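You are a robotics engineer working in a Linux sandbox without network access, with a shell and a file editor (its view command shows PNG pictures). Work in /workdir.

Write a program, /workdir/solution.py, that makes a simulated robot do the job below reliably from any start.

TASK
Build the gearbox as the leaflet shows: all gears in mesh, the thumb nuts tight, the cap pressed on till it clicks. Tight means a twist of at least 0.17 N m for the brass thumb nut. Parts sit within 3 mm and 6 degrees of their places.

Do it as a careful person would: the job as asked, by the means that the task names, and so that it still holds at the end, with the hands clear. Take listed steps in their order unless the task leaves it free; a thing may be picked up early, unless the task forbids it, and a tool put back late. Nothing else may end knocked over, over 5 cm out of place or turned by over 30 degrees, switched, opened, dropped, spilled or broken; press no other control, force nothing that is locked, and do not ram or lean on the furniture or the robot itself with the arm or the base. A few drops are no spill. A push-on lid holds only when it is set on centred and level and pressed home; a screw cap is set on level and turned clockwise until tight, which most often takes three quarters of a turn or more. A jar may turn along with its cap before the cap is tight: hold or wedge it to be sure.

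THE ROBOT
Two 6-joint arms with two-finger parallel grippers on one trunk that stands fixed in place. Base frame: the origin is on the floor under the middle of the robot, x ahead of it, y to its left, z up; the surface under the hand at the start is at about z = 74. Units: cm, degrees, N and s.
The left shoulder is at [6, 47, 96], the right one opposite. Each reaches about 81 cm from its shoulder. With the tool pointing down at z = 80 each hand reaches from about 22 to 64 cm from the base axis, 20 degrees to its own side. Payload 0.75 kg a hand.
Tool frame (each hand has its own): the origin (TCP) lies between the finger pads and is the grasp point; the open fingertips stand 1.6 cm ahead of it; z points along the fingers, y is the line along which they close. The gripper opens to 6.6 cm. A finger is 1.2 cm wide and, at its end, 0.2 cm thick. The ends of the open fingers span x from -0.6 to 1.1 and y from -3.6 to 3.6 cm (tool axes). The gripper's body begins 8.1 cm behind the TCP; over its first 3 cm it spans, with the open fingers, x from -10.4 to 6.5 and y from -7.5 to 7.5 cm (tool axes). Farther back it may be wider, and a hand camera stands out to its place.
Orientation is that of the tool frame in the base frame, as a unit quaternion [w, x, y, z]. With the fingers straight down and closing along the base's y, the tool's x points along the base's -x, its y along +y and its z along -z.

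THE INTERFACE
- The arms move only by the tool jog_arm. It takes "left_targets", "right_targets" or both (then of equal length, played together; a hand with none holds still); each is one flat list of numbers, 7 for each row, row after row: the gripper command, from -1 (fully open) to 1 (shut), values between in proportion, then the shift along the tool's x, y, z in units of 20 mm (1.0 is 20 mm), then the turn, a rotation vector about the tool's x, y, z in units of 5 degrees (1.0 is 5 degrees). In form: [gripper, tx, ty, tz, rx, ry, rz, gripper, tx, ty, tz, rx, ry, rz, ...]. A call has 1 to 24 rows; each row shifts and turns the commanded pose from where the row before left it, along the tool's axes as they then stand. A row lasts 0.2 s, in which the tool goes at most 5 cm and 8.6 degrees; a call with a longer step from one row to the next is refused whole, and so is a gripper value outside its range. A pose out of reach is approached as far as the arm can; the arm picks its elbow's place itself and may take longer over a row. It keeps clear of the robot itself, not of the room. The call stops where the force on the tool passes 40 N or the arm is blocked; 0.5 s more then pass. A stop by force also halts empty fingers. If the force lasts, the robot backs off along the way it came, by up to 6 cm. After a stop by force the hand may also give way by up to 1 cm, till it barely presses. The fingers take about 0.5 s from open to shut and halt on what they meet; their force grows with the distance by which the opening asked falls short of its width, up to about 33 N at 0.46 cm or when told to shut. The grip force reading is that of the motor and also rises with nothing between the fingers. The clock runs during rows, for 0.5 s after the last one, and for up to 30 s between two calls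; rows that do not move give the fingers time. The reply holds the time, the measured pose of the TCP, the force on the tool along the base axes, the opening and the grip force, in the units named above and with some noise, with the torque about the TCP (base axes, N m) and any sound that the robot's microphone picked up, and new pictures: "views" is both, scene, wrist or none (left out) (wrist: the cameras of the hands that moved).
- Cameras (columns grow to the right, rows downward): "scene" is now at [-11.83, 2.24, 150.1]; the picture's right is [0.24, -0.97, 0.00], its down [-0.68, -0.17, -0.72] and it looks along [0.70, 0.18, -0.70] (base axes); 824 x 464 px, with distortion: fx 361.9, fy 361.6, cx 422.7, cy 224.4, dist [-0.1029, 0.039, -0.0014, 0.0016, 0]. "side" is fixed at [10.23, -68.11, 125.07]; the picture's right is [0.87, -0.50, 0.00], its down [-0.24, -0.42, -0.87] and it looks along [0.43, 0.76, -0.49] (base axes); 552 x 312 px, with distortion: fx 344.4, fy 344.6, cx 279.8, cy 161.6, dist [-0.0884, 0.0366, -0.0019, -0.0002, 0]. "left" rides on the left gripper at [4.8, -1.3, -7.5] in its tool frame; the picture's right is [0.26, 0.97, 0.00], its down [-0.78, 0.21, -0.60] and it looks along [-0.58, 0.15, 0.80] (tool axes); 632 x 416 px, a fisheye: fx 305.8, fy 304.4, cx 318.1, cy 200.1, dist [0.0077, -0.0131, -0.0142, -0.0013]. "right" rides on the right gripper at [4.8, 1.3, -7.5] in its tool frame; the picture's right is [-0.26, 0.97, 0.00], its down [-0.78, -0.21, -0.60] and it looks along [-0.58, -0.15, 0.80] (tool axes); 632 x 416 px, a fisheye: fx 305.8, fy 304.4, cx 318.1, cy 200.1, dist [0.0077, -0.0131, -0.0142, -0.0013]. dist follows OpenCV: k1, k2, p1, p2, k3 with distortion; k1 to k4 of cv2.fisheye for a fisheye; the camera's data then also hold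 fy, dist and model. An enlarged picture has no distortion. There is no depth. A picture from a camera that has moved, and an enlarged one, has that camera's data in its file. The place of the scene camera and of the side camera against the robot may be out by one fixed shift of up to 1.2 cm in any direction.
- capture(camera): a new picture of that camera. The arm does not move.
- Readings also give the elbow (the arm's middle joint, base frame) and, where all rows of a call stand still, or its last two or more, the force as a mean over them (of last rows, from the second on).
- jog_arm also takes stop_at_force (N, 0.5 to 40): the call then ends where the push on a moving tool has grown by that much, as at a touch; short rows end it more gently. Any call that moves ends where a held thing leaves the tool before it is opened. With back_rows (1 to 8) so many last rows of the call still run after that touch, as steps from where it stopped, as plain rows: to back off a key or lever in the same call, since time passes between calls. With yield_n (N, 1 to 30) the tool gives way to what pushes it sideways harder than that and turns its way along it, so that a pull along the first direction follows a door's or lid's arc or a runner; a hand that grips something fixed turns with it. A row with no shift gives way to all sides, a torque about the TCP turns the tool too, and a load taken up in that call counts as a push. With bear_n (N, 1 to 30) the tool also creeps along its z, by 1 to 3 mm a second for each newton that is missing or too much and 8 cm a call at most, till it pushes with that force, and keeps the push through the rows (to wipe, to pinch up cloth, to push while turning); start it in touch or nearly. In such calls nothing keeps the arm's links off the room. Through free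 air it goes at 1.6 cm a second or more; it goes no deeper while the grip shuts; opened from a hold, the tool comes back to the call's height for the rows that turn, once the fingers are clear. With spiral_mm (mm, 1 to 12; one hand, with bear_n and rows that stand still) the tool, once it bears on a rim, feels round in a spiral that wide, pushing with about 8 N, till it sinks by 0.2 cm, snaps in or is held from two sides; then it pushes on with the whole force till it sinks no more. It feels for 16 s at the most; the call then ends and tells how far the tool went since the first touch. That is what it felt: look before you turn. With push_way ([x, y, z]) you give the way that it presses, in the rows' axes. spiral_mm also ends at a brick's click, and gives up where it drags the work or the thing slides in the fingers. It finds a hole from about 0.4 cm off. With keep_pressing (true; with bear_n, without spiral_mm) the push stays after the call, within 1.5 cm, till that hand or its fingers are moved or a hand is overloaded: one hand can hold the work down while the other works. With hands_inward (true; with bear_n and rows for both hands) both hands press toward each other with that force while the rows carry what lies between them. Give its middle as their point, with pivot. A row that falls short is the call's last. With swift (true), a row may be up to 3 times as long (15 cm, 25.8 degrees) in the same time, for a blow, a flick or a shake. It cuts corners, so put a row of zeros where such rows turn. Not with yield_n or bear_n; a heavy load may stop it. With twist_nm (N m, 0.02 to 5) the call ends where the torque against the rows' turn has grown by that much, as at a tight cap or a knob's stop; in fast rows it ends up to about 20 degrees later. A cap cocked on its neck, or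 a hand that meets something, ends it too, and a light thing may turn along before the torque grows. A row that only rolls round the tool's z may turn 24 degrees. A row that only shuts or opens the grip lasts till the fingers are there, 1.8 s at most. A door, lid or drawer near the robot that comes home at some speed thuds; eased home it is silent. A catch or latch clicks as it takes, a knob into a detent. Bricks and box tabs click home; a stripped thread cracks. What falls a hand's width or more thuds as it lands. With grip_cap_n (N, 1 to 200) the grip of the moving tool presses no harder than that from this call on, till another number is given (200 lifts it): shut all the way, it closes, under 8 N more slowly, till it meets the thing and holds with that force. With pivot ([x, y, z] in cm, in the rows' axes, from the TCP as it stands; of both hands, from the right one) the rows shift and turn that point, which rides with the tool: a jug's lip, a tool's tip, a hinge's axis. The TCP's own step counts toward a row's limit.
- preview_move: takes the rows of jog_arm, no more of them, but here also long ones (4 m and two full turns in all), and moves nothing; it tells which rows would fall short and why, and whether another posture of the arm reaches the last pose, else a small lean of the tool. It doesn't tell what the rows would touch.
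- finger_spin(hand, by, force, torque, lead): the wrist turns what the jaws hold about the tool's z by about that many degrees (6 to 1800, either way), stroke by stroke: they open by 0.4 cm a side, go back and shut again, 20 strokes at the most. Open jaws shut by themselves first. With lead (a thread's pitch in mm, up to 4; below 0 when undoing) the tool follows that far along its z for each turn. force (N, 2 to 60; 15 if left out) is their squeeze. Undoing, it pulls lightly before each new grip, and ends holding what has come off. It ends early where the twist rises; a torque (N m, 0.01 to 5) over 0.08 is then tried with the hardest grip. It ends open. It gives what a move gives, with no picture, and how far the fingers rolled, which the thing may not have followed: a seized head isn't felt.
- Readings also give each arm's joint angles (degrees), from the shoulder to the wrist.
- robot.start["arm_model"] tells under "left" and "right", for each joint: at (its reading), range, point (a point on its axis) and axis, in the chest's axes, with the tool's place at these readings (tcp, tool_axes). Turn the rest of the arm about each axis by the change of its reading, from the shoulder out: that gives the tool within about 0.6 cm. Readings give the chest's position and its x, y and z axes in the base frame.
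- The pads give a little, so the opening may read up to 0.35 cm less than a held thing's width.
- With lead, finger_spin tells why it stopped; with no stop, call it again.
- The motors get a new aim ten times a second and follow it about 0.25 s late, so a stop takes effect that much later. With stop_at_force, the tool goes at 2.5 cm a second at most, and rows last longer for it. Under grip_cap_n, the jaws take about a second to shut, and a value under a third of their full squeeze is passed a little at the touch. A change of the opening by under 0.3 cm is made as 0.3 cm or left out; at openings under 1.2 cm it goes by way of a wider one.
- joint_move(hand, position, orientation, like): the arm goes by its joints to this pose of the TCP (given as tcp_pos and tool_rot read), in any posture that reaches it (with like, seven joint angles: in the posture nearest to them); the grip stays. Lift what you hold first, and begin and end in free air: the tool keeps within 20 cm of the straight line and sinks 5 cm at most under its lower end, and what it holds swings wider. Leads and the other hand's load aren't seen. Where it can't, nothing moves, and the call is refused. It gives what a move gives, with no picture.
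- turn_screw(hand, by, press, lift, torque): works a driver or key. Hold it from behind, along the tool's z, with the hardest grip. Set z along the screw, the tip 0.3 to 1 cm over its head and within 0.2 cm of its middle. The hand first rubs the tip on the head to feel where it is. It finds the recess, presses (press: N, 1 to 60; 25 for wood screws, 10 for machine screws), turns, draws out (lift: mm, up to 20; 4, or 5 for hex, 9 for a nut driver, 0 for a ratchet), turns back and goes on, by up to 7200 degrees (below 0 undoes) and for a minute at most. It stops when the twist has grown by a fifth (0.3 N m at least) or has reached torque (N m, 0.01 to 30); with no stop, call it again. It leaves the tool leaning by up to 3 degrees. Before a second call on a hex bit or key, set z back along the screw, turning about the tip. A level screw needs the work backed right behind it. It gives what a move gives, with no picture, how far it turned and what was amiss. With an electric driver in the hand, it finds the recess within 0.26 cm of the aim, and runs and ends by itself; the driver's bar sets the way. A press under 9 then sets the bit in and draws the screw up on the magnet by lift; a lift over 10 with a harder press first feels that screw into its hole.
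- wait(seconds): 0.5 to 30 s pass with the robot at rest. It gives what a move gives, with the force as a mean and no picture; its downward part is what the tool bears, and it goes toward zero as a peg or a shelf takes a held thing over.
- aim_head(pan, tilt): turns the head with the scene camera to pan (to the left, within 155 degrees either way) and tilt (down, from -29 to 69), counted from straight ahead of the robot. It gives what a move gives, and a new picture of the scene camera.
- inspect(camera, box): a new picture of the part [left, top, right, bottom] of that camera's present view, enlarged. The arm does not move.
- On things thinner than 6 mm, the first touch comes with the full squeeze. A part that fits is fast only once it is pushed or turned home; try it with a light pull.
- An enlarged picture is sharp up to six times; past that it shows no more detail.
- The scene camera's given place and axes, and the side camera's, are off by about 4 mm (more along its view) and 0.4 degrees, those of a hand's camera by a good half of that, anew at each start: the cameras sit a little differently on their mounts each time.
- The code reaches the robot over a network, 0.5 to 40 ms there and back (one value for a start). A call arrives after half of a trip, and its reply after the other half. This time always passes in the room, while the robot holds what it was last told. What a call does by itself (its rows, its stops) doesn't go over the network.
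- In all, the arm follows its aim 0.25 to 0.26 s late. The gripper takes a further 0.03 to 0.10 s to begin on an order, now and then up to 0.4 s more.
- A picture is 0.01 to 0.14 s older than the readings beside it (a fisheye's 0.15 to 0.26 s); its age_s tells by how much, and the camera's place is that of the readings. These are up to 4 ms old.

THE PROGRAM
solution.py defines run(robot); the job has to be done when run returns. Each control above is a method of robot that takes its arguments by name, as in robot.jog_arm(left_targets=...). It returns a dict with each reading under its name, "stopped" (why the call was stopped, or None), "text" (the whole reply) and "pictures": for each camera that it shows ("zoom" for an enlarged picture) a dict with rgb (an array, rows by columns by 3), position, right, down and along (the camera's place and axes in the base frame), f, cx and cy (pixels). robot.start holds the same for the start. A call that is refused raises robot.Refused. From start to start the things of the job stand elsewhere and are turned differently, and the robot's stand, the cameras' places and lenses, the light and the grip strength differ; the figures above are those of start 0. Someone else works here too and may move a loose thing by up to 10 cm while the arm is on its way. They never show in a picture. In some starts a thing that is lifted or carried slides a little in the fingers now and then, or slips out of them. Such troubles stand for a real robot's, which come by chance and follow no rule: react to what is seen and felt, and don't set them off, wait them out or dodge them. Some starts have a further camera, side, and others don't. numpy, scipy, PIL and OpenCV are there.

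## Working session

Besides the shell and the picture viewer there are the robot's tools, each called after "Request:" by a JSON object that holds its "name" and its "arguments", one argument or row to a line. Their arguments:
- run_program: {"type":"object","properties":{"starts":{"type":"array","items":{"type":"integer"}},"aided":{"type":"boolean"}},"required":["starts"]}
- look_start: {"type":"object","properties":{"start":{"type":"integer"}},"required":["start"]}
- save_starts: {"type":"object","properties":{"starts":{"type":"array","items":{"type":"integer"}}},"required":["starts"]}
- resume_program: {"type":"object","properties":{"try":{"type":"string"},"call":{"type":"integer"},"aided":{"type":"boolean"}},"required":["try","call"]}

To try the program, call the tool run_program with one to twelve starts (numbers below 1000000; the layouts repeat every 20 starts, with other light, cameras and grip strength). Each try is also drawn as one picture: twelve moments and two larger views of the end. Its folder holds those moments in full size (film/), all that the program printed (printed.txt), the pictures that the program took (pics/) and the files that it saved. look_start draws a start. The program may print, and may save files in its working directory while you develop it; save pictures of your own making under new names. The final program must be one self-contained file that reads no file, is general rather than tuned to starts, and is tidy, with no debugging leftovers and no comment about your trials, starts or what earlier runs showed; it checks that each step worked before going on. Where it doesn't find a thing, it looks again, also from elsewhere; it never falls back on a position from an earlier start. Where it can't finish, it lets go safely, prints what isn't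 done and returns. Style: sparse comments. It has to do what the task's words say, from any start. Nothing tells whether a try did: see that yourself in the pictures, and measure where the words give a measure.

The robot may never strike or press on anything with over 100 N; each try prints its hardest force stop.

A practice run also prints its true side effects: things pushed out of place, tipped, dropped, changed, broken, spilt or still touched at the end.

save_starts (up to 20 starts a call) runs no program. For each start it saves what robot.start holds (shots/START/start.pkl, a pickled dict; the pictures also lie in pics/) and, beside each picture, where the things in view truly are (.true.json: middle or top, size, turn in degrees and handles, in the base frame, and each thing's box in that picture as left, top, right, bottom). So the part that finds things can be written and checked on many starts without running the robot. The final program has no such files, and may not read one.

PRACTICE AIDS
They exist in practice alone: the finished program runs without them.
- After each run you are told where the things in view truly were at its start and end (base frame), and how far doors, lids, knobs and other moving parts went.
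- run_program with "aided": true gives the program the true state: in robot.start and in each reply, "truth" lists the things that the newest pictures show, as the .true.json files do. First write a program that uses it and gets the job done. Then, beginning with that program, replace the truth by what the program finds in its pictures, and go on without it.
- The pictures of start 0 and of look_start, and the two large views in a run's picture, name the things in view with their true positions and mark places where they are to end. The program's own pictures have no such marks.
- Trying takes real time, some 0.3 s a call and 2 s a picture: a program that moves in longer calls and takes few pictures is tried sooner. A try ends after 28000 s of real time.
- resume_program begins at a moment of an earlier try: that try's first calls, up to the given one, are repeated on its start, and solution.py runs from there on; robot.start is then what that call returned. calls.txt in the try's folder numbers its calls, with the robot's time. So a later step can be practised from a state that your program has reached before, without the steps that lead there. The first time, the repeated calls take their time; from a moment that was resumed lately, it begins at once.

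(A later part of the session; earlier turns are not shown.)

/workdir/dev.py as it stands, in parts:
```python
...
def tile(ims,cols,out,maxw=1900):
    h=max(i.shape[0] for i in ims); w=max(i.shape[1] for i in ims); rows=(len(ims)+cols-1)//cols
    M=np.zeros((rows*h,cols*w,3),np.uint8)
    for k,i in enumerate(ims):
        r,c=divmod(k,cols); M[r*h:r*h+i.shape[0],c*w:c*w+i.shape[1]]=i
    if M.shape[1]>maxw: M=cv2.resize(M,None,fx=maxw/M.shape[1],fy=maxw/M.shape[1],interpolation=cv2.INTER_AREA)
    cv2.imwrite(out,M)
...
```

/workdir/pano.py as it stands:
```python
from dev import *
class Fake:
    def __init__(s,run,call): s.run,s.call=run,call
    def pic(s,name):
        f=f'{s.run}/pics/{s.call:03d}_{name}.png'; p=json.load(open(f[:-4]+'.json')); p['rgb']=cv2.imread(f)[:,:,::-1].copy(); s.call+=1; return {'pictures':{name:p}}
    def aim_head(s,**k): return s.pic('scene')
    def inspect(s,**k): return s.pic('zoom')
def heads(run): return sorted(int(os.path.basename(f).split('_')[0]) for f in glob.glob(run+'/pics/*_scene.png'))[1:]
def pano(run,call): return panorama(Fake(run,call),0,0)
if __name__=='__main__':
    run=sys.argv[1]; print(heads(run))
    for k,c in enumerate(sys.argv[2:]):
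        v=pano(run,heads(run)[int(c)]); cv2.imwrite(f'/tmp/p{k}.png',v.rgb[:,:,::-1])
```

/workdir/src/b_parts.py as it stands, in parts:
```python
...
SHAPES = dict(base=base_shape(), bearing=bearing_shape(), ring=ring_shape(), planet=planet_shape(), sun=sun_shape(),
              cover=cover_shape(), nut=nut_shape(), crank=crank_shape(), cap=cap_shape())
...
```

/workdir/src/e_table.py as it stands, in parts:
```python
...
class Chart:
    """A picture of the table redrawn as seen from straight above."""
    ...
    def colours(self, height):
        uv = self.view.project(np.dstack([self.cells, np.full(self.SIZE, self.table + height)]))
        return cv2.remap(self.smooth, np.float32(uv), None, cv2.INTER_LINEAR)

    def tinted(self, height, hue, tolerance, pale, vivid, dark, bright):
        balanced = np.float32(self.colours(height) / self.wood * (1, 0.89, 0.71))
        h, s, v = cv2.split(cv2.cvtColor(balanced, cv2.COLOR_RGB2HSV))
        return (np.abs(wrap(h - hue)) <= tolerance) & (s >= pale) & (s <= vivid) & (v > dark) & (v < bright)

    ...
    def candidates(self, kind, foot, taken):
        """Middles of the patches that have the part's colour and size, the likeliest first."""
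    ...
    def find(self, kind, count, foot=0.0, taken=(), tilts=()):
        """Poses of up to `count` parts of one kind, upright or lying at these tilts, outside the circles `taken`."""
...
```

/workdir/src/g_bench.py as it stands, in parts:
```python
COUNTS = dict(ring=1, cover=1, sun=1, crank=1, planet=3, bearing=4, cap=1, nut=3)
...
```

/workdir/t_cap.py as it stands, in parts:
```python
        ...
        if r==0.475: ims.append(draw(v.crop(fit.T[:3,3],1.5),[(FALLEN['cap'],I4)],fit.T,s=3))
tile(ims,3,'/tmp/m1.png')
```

View /tmp/a.png

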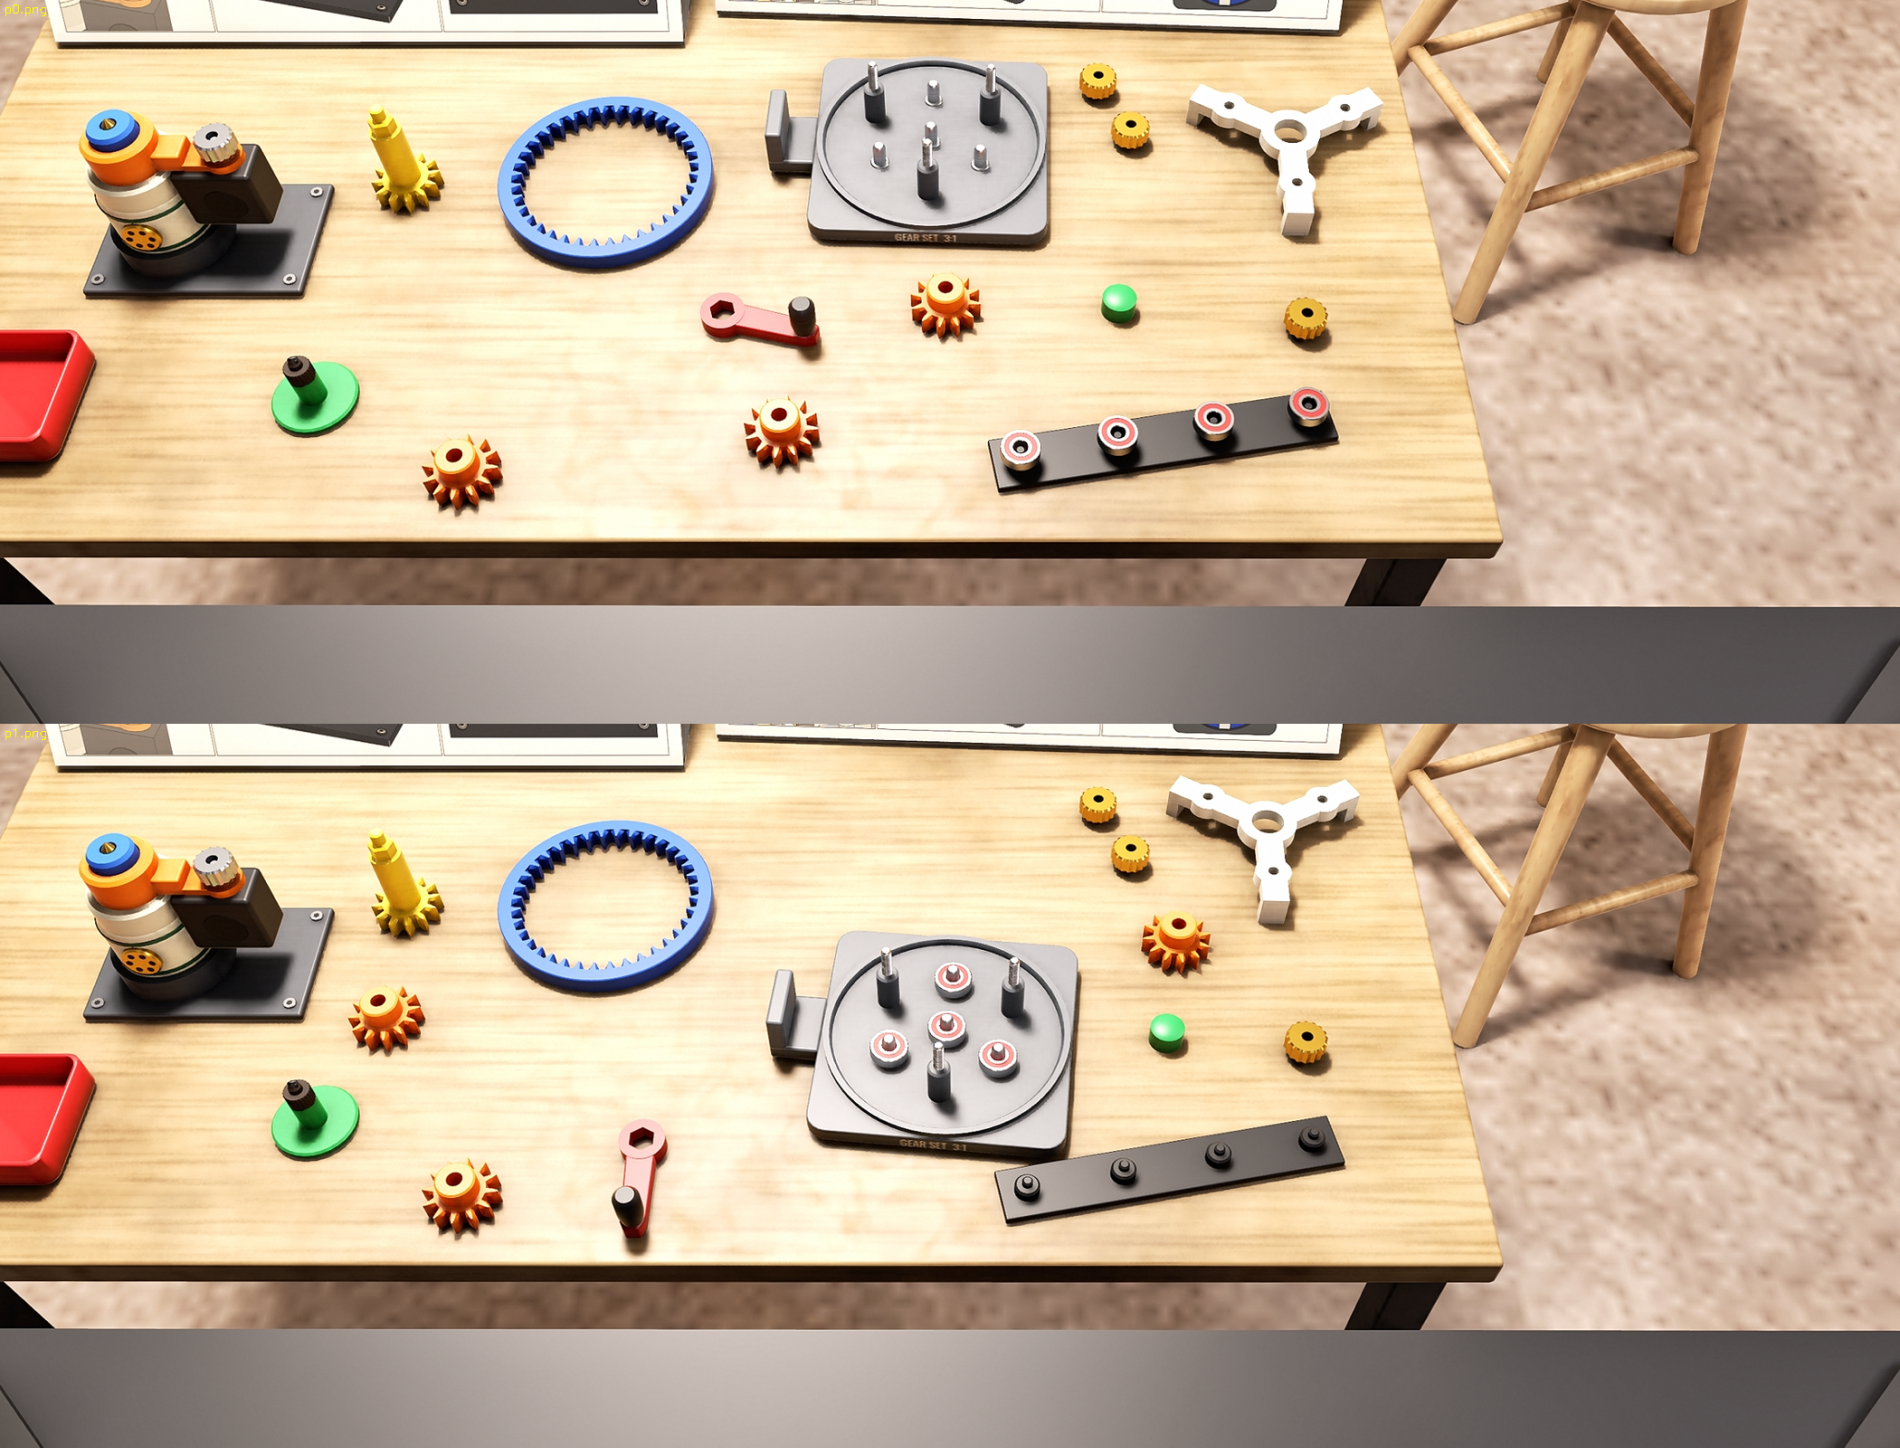

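View /tmp/b.png

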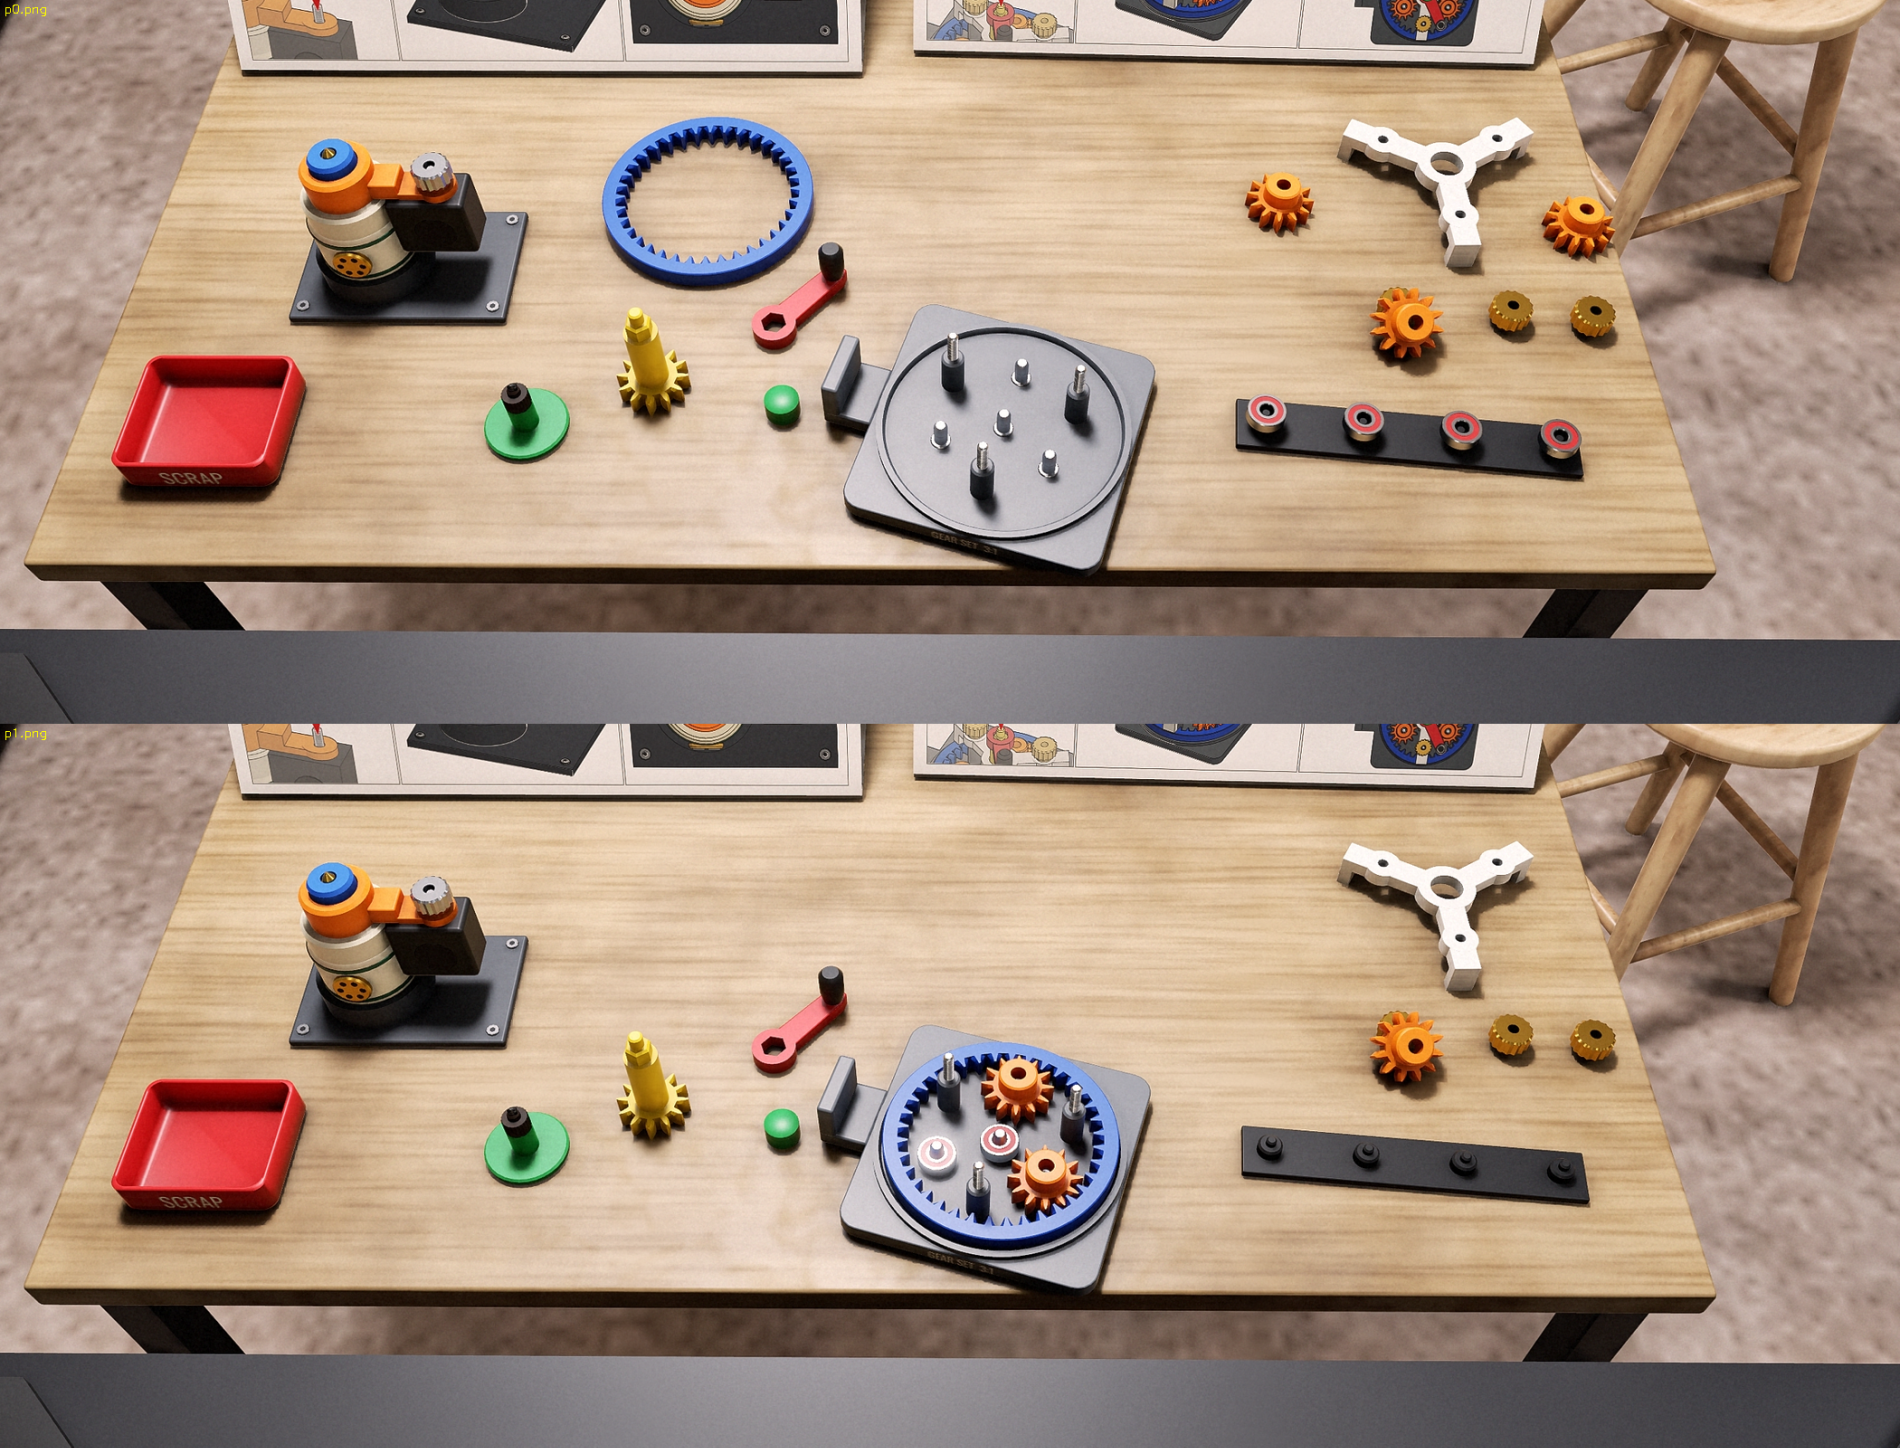

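View /tmp/c.png

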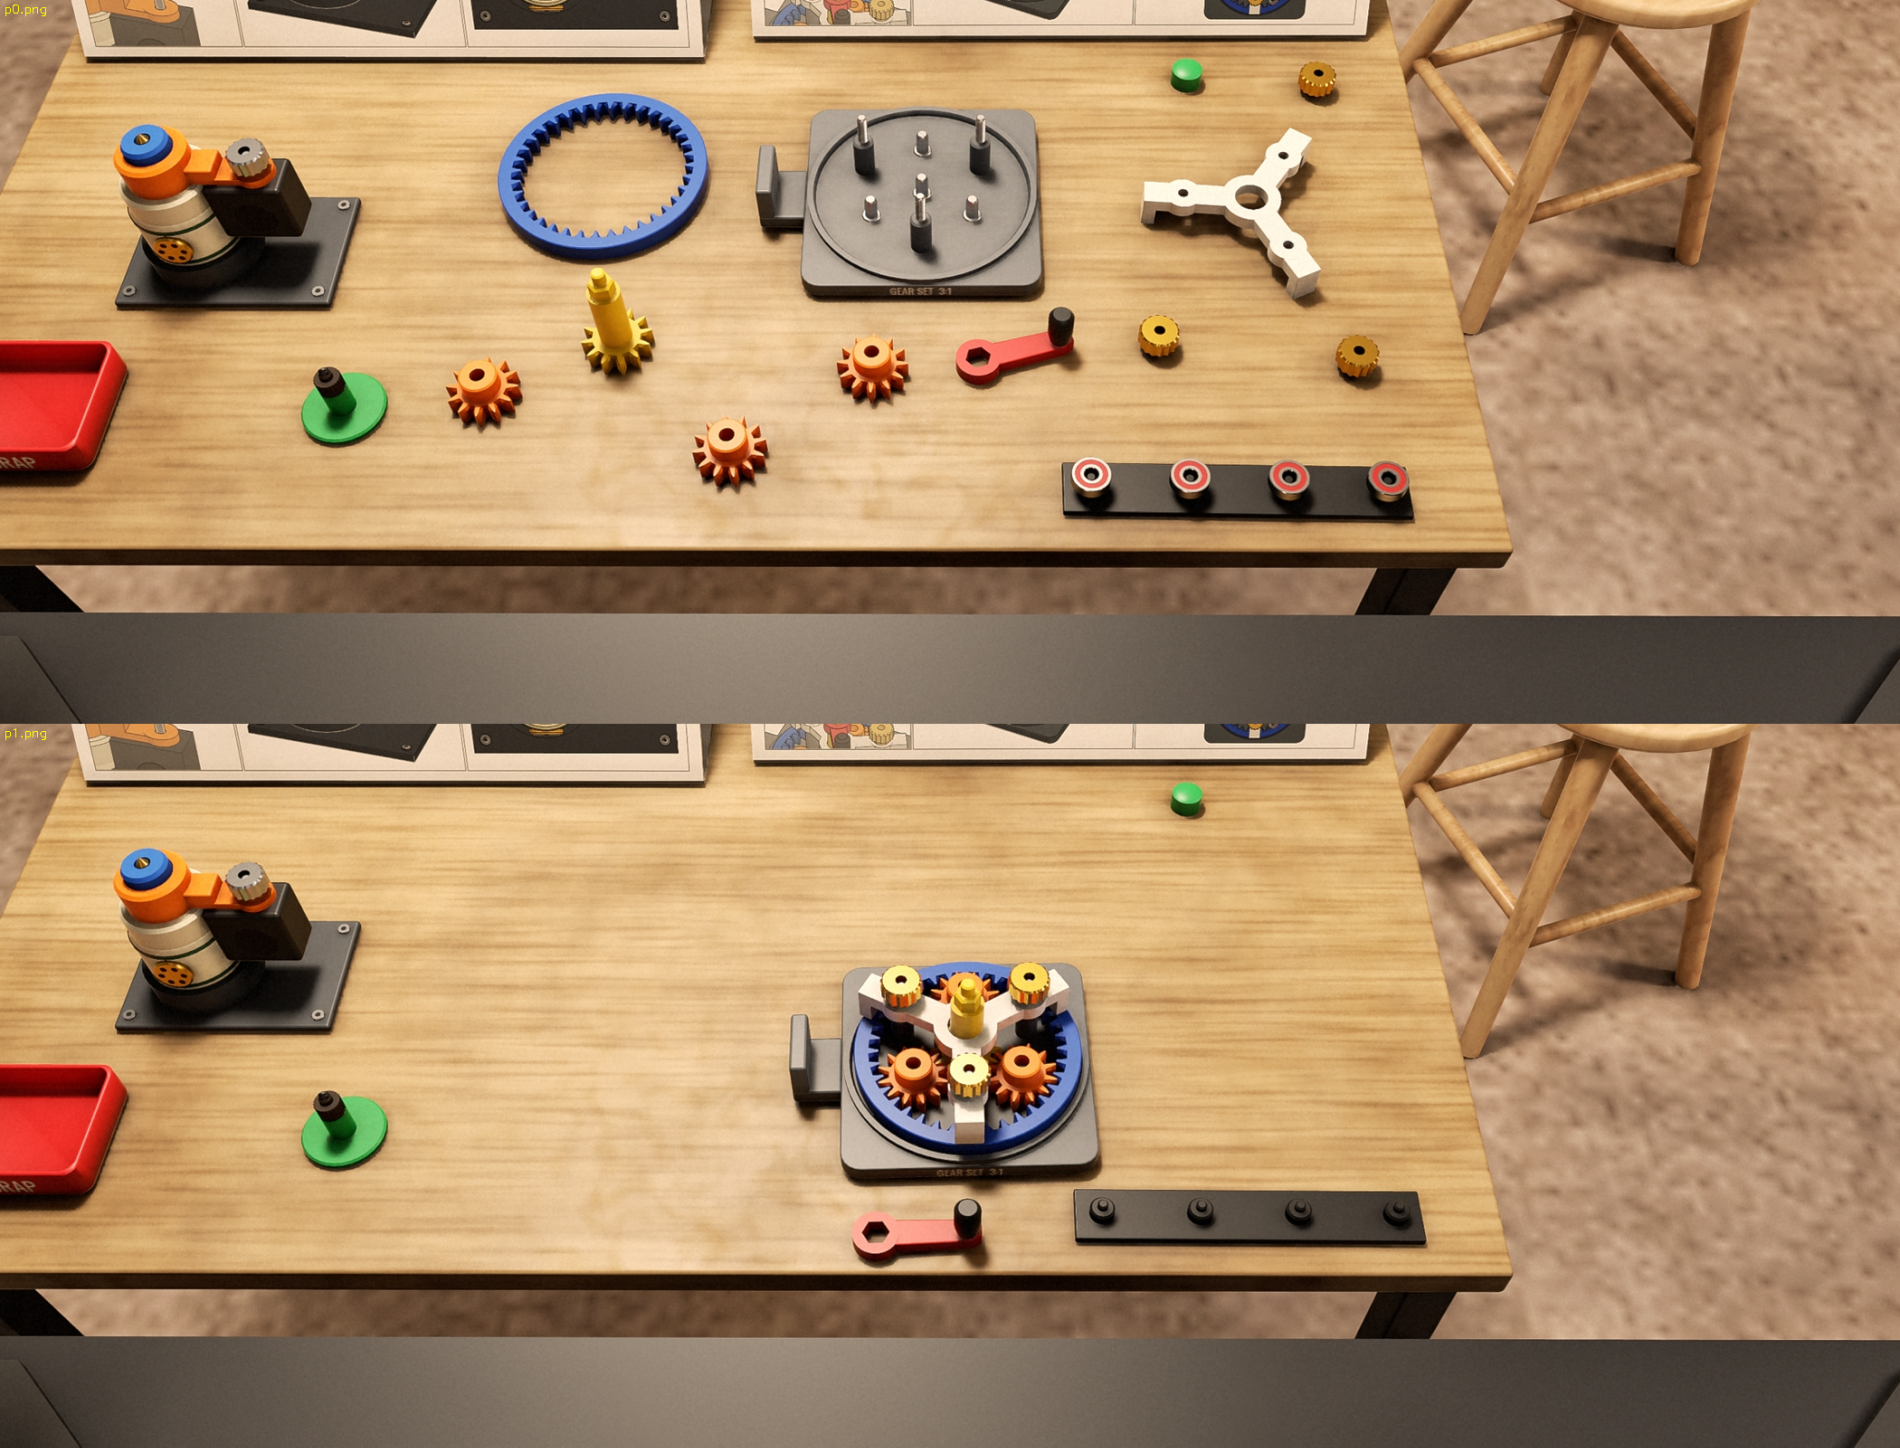

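```bash
cd /workdir && cat > t_det.py <<'E'
from pano import *
import pano as pn
def chart_of(run,k):
    v=pn.pano(run,heads(run)[k]); return Chart(v,74.0)
ims=[]
for run,k,kind in (('runs/057_start216',6,'ring'),('runs/057_start222',5,'crank'),('runs/057_start221',5,'planet')):
    c=chart_of(run,k); print(run,c.wood)
    shape=SHAPES[kind]
    mask=c.tinted(min(shape.height,1.2),*c.TINTS[kind])
    print([(p.round(1).tolist(),round(float(s),2)) for p,s in c.candidates(kind,0,[])][:8])
    print([T[:3,3].round(1).tolist() for T in c.find(kind,COUNTS[kind])])
    im=c.colours(0).copy(); im2=np.dstack([c.bare*255,mask*255,c.leaflet*255]).astype(np.uint8)
    ims+=[cv2.resize(i[::-1,::-1,::-1],None,fx=2,fy=2) for i in (im,im2)]
tile(ims,2,'/tmp/m1.png')
E
python3 t_det.py
```

```text
runs/057_start216 [253. 229. 198.]
[([53.5, 27.2, 74.0], 0.1), ([58.0, 20.0, 74.0], 0.09), ([56.0, 53.8, 74.0], 0.04)]
[]
runs/057_start222 [226. 186. 133.]
[([35.8, 51.0, 74.0], 0.61)]
[]
runs/057_start221 [223. 195. 167.]
[([41.0, -26.8, 74.0], 0.35), ([60.2, -45.8, 74.0], 0.21), ([67.2, 46.2, 74.0], 0.21), ([49.0, -44.0, 74.0], 0.2), ([30.2, 42.0, 74.0], 0.11), ([34.5, 37.2, 74.0], 0.1), ([40.5, 9.8, 74.0], 0.08), ([43.2, 7.8, 74.0], 0.07)]
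[]
```

View /tmp/m1.png

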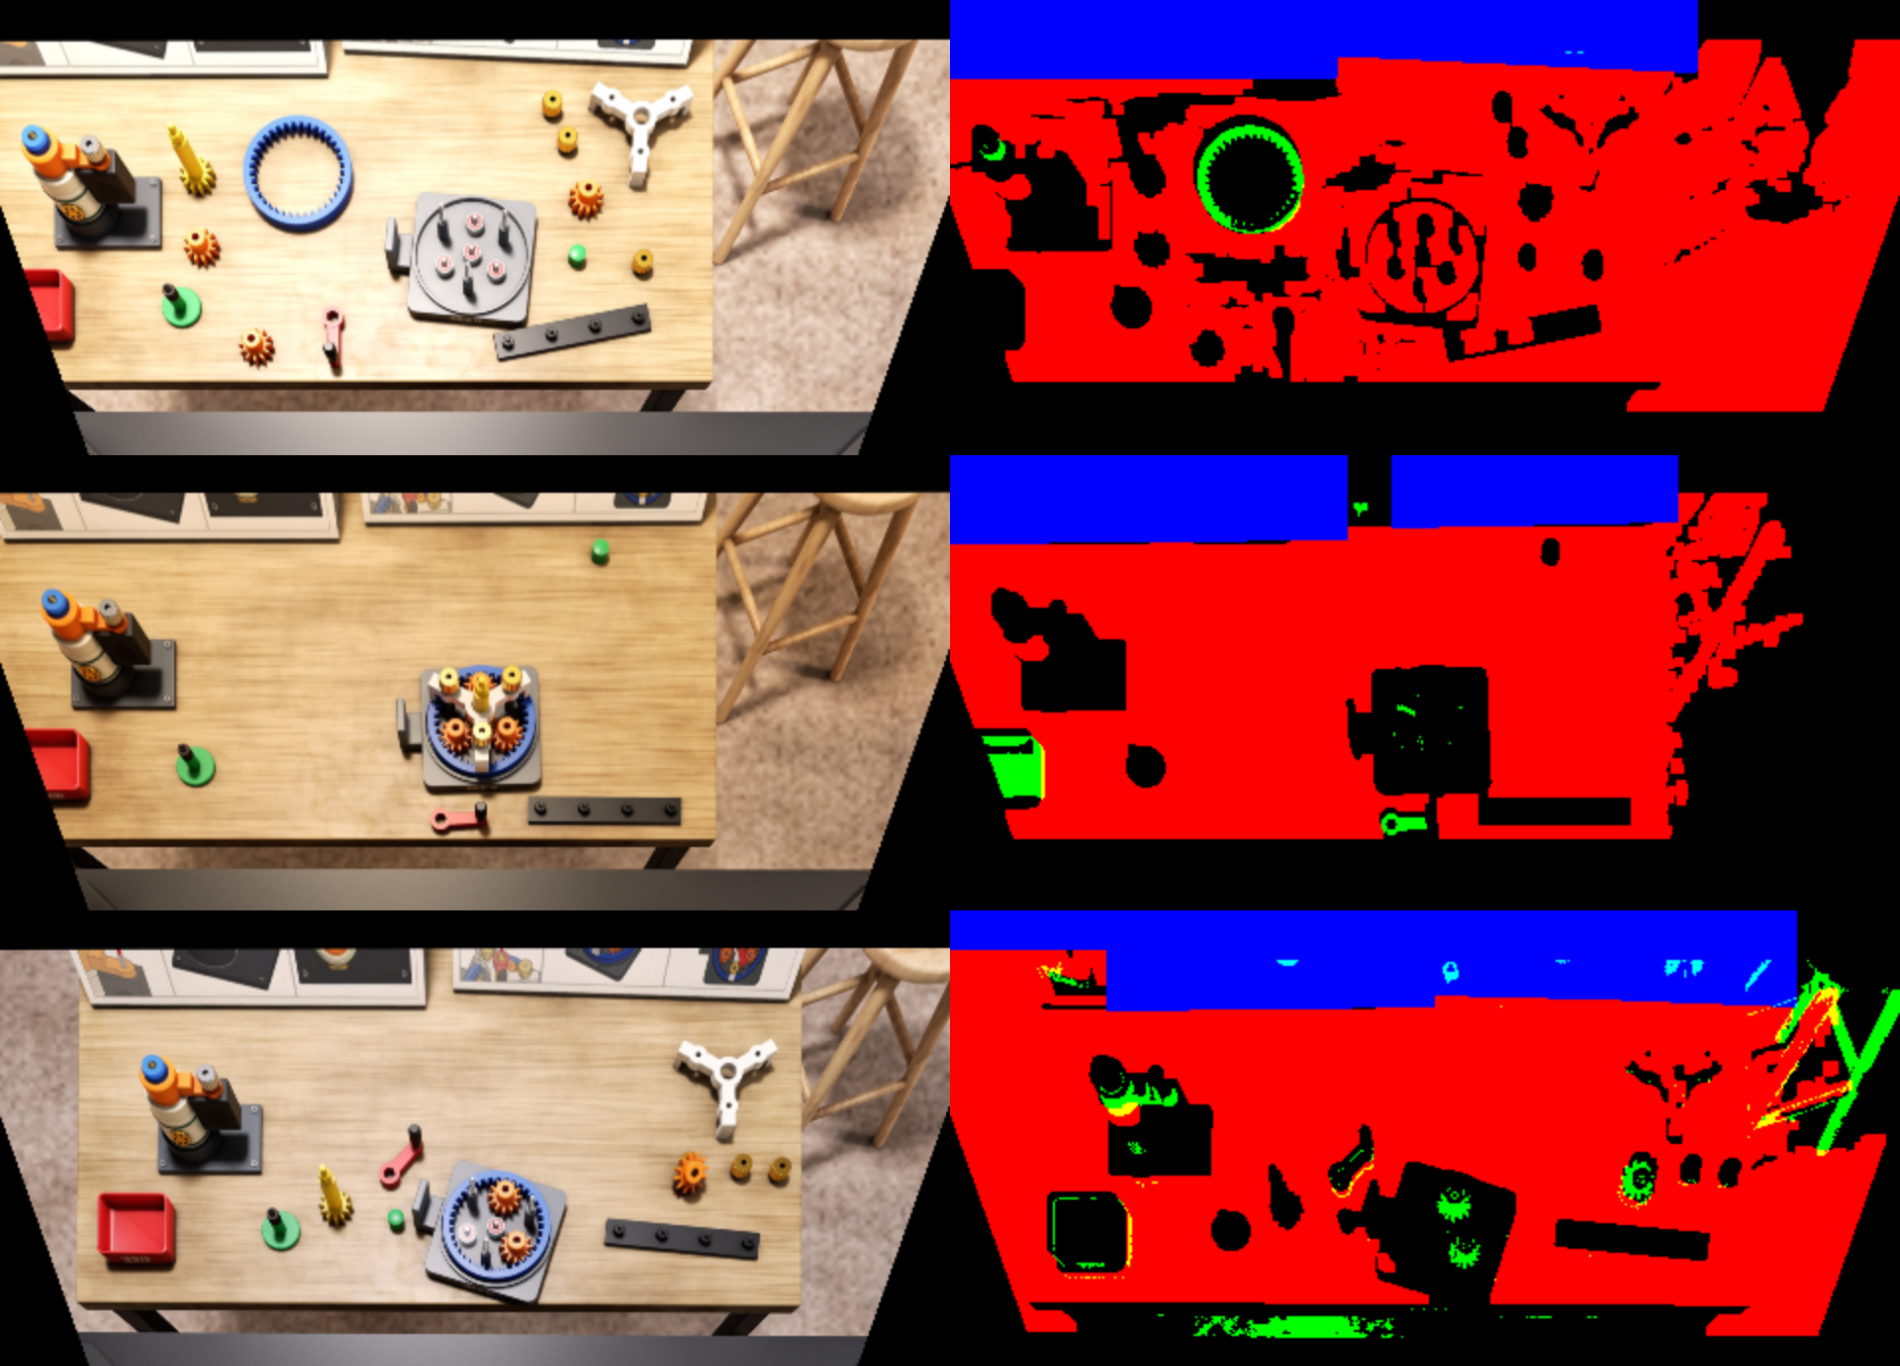

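```bash
cd /workdir && python3 pano.py runs/057_start221 1 2 >/dev/null && python3 - <<'E'
import cv2,numpy as np
a=[cv2.imread(f'/tmp/p{k}.png')[50:620,700:1900] for k in (0,1)]
cv2.imwrite('/tmp/a.png',np.vstack(a))
E
sed -n 40,150p runs/057_start221/calls.txt | awk '{printf "%s:%s:%s ",$1,$2,$4}'; echo; ls runs/057_start221/pics | grep png | awk -F_ '$1>55 && $1<166' | tr '\n' ' '
```

```text
40:49.2:inspect 41:53.1:jog_arm 42:54.1:aim_head 43:54.1:inspect 44:54.2:inspect 45:54.4:inspect 46:54.4:inspect 47:54.5:inspect 48:54.6:inspect 49:68.0:jog_arm 50:68.7:jog_arm 51:68.7:inspect 52:70.0:jog_arm 53:70.7:jog_arm 54:71.4:jog_arm 55:72.2:jog_arm 56:72.9:jog_arm 57:73.6:jog_arm 58:74.3:jog_arm 59:75.5:jog_arm 60:76.4:jog_arm 61:79.4:jog_arm 62:80.1:jog_arm 63:80.1:inspect 64:81.2:jog_arm 65:82.1:jog_arm 66:83.2:jog_arm 67:84.3:jog_arm 68:85.2:jog_arm 69:86.1:jog_arm 70:87.0:jog_arm 71:88.6:jog_arm 72:89.9:jog_arm 73:95.1:jog_arm 74:99.5:jog_arm 75:100.2:jog_arm 76:100.2:inspect 77:101.3:jog_arm 78:102.0:jog_arm 79:102.8:jog_arm 80:103.5:jog_arm 81:104.2:jog_arm 82:105.0:jog_arm 83:105.7:jog_arm 84:106.8:jog_arm 85:107.7:jog_arm 86:110.7:jog_arm 87:111.5:jog_arm 88:111.5:inspect 89:112.5:jog_arm 90:113.5:jog_arm 91:114.4:jog_arm 92:115.3:jog_arm 93:116.3:jog_arm 94:117.2:jog_arm 95:118.1:jog_arm 96:119.5:jog_arm 97:122.5:jog_arm 98:123.2:jog_arm 99:123.2:inspect 100:124.5:jog_arm 101:125.3:jog_arm 102:126.0:jog_arm 103:126.7:jog_arm 104:127.4:jog_arm 105:128.2:jog_arm 106:128.9:jog_arm 107:130.0:jog_arm 108:130.9:jog_arm 109:134.1:jog_arm 110:134.8:jog_arm 111:134.9:inspect 112:135.9:jog_arm 113:136.8:jog_arm 114:137.8:jog_arm 115:138.7:jog_arm 116:139.6:jog_arm 117:140.6:jog_arm 118:141.5:jog_arm 119:142.2:jog_arm 120:143.6:jog_arm 121:147.9:jog_arm 122:148.7:jog_arm 123:148.7:inspect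 124:149.9:jog_arm 125:150.7:jog_arm 126:151.4:jog_arm 127:152.1:jog_arm 128:152.8:jog_arm 129:153.6:jog_arm 130:154.7:jog_arm 131:155.6:jog_arm 132:158.2:jog_arm 133:158.9:jog_arm 134:158.9:inspect 135:160.0:jog_arm 136:160.9:jog_arm 137:161.9:jog_arm 138:162.8:jog_arm 139:163.7:jog_arm 140:164.6:jog_arm 141:166.0:jog_arm 142:169.3:jog_arm 143:170.3:aim_head 144:170.4:inspect 145:170.5:inspect 146:170.6:inspect 147:170.7:inspect 148:170.7:inspect 149:170.8:inspect 150:180.8:jog_arm 
059_zoom.png 073_zoom.png 089_zoom.png 103_zoom.png 115_zoom.png 129_zoom.png 142_zoom.png 155_zoom.png 165_scene.png 
```

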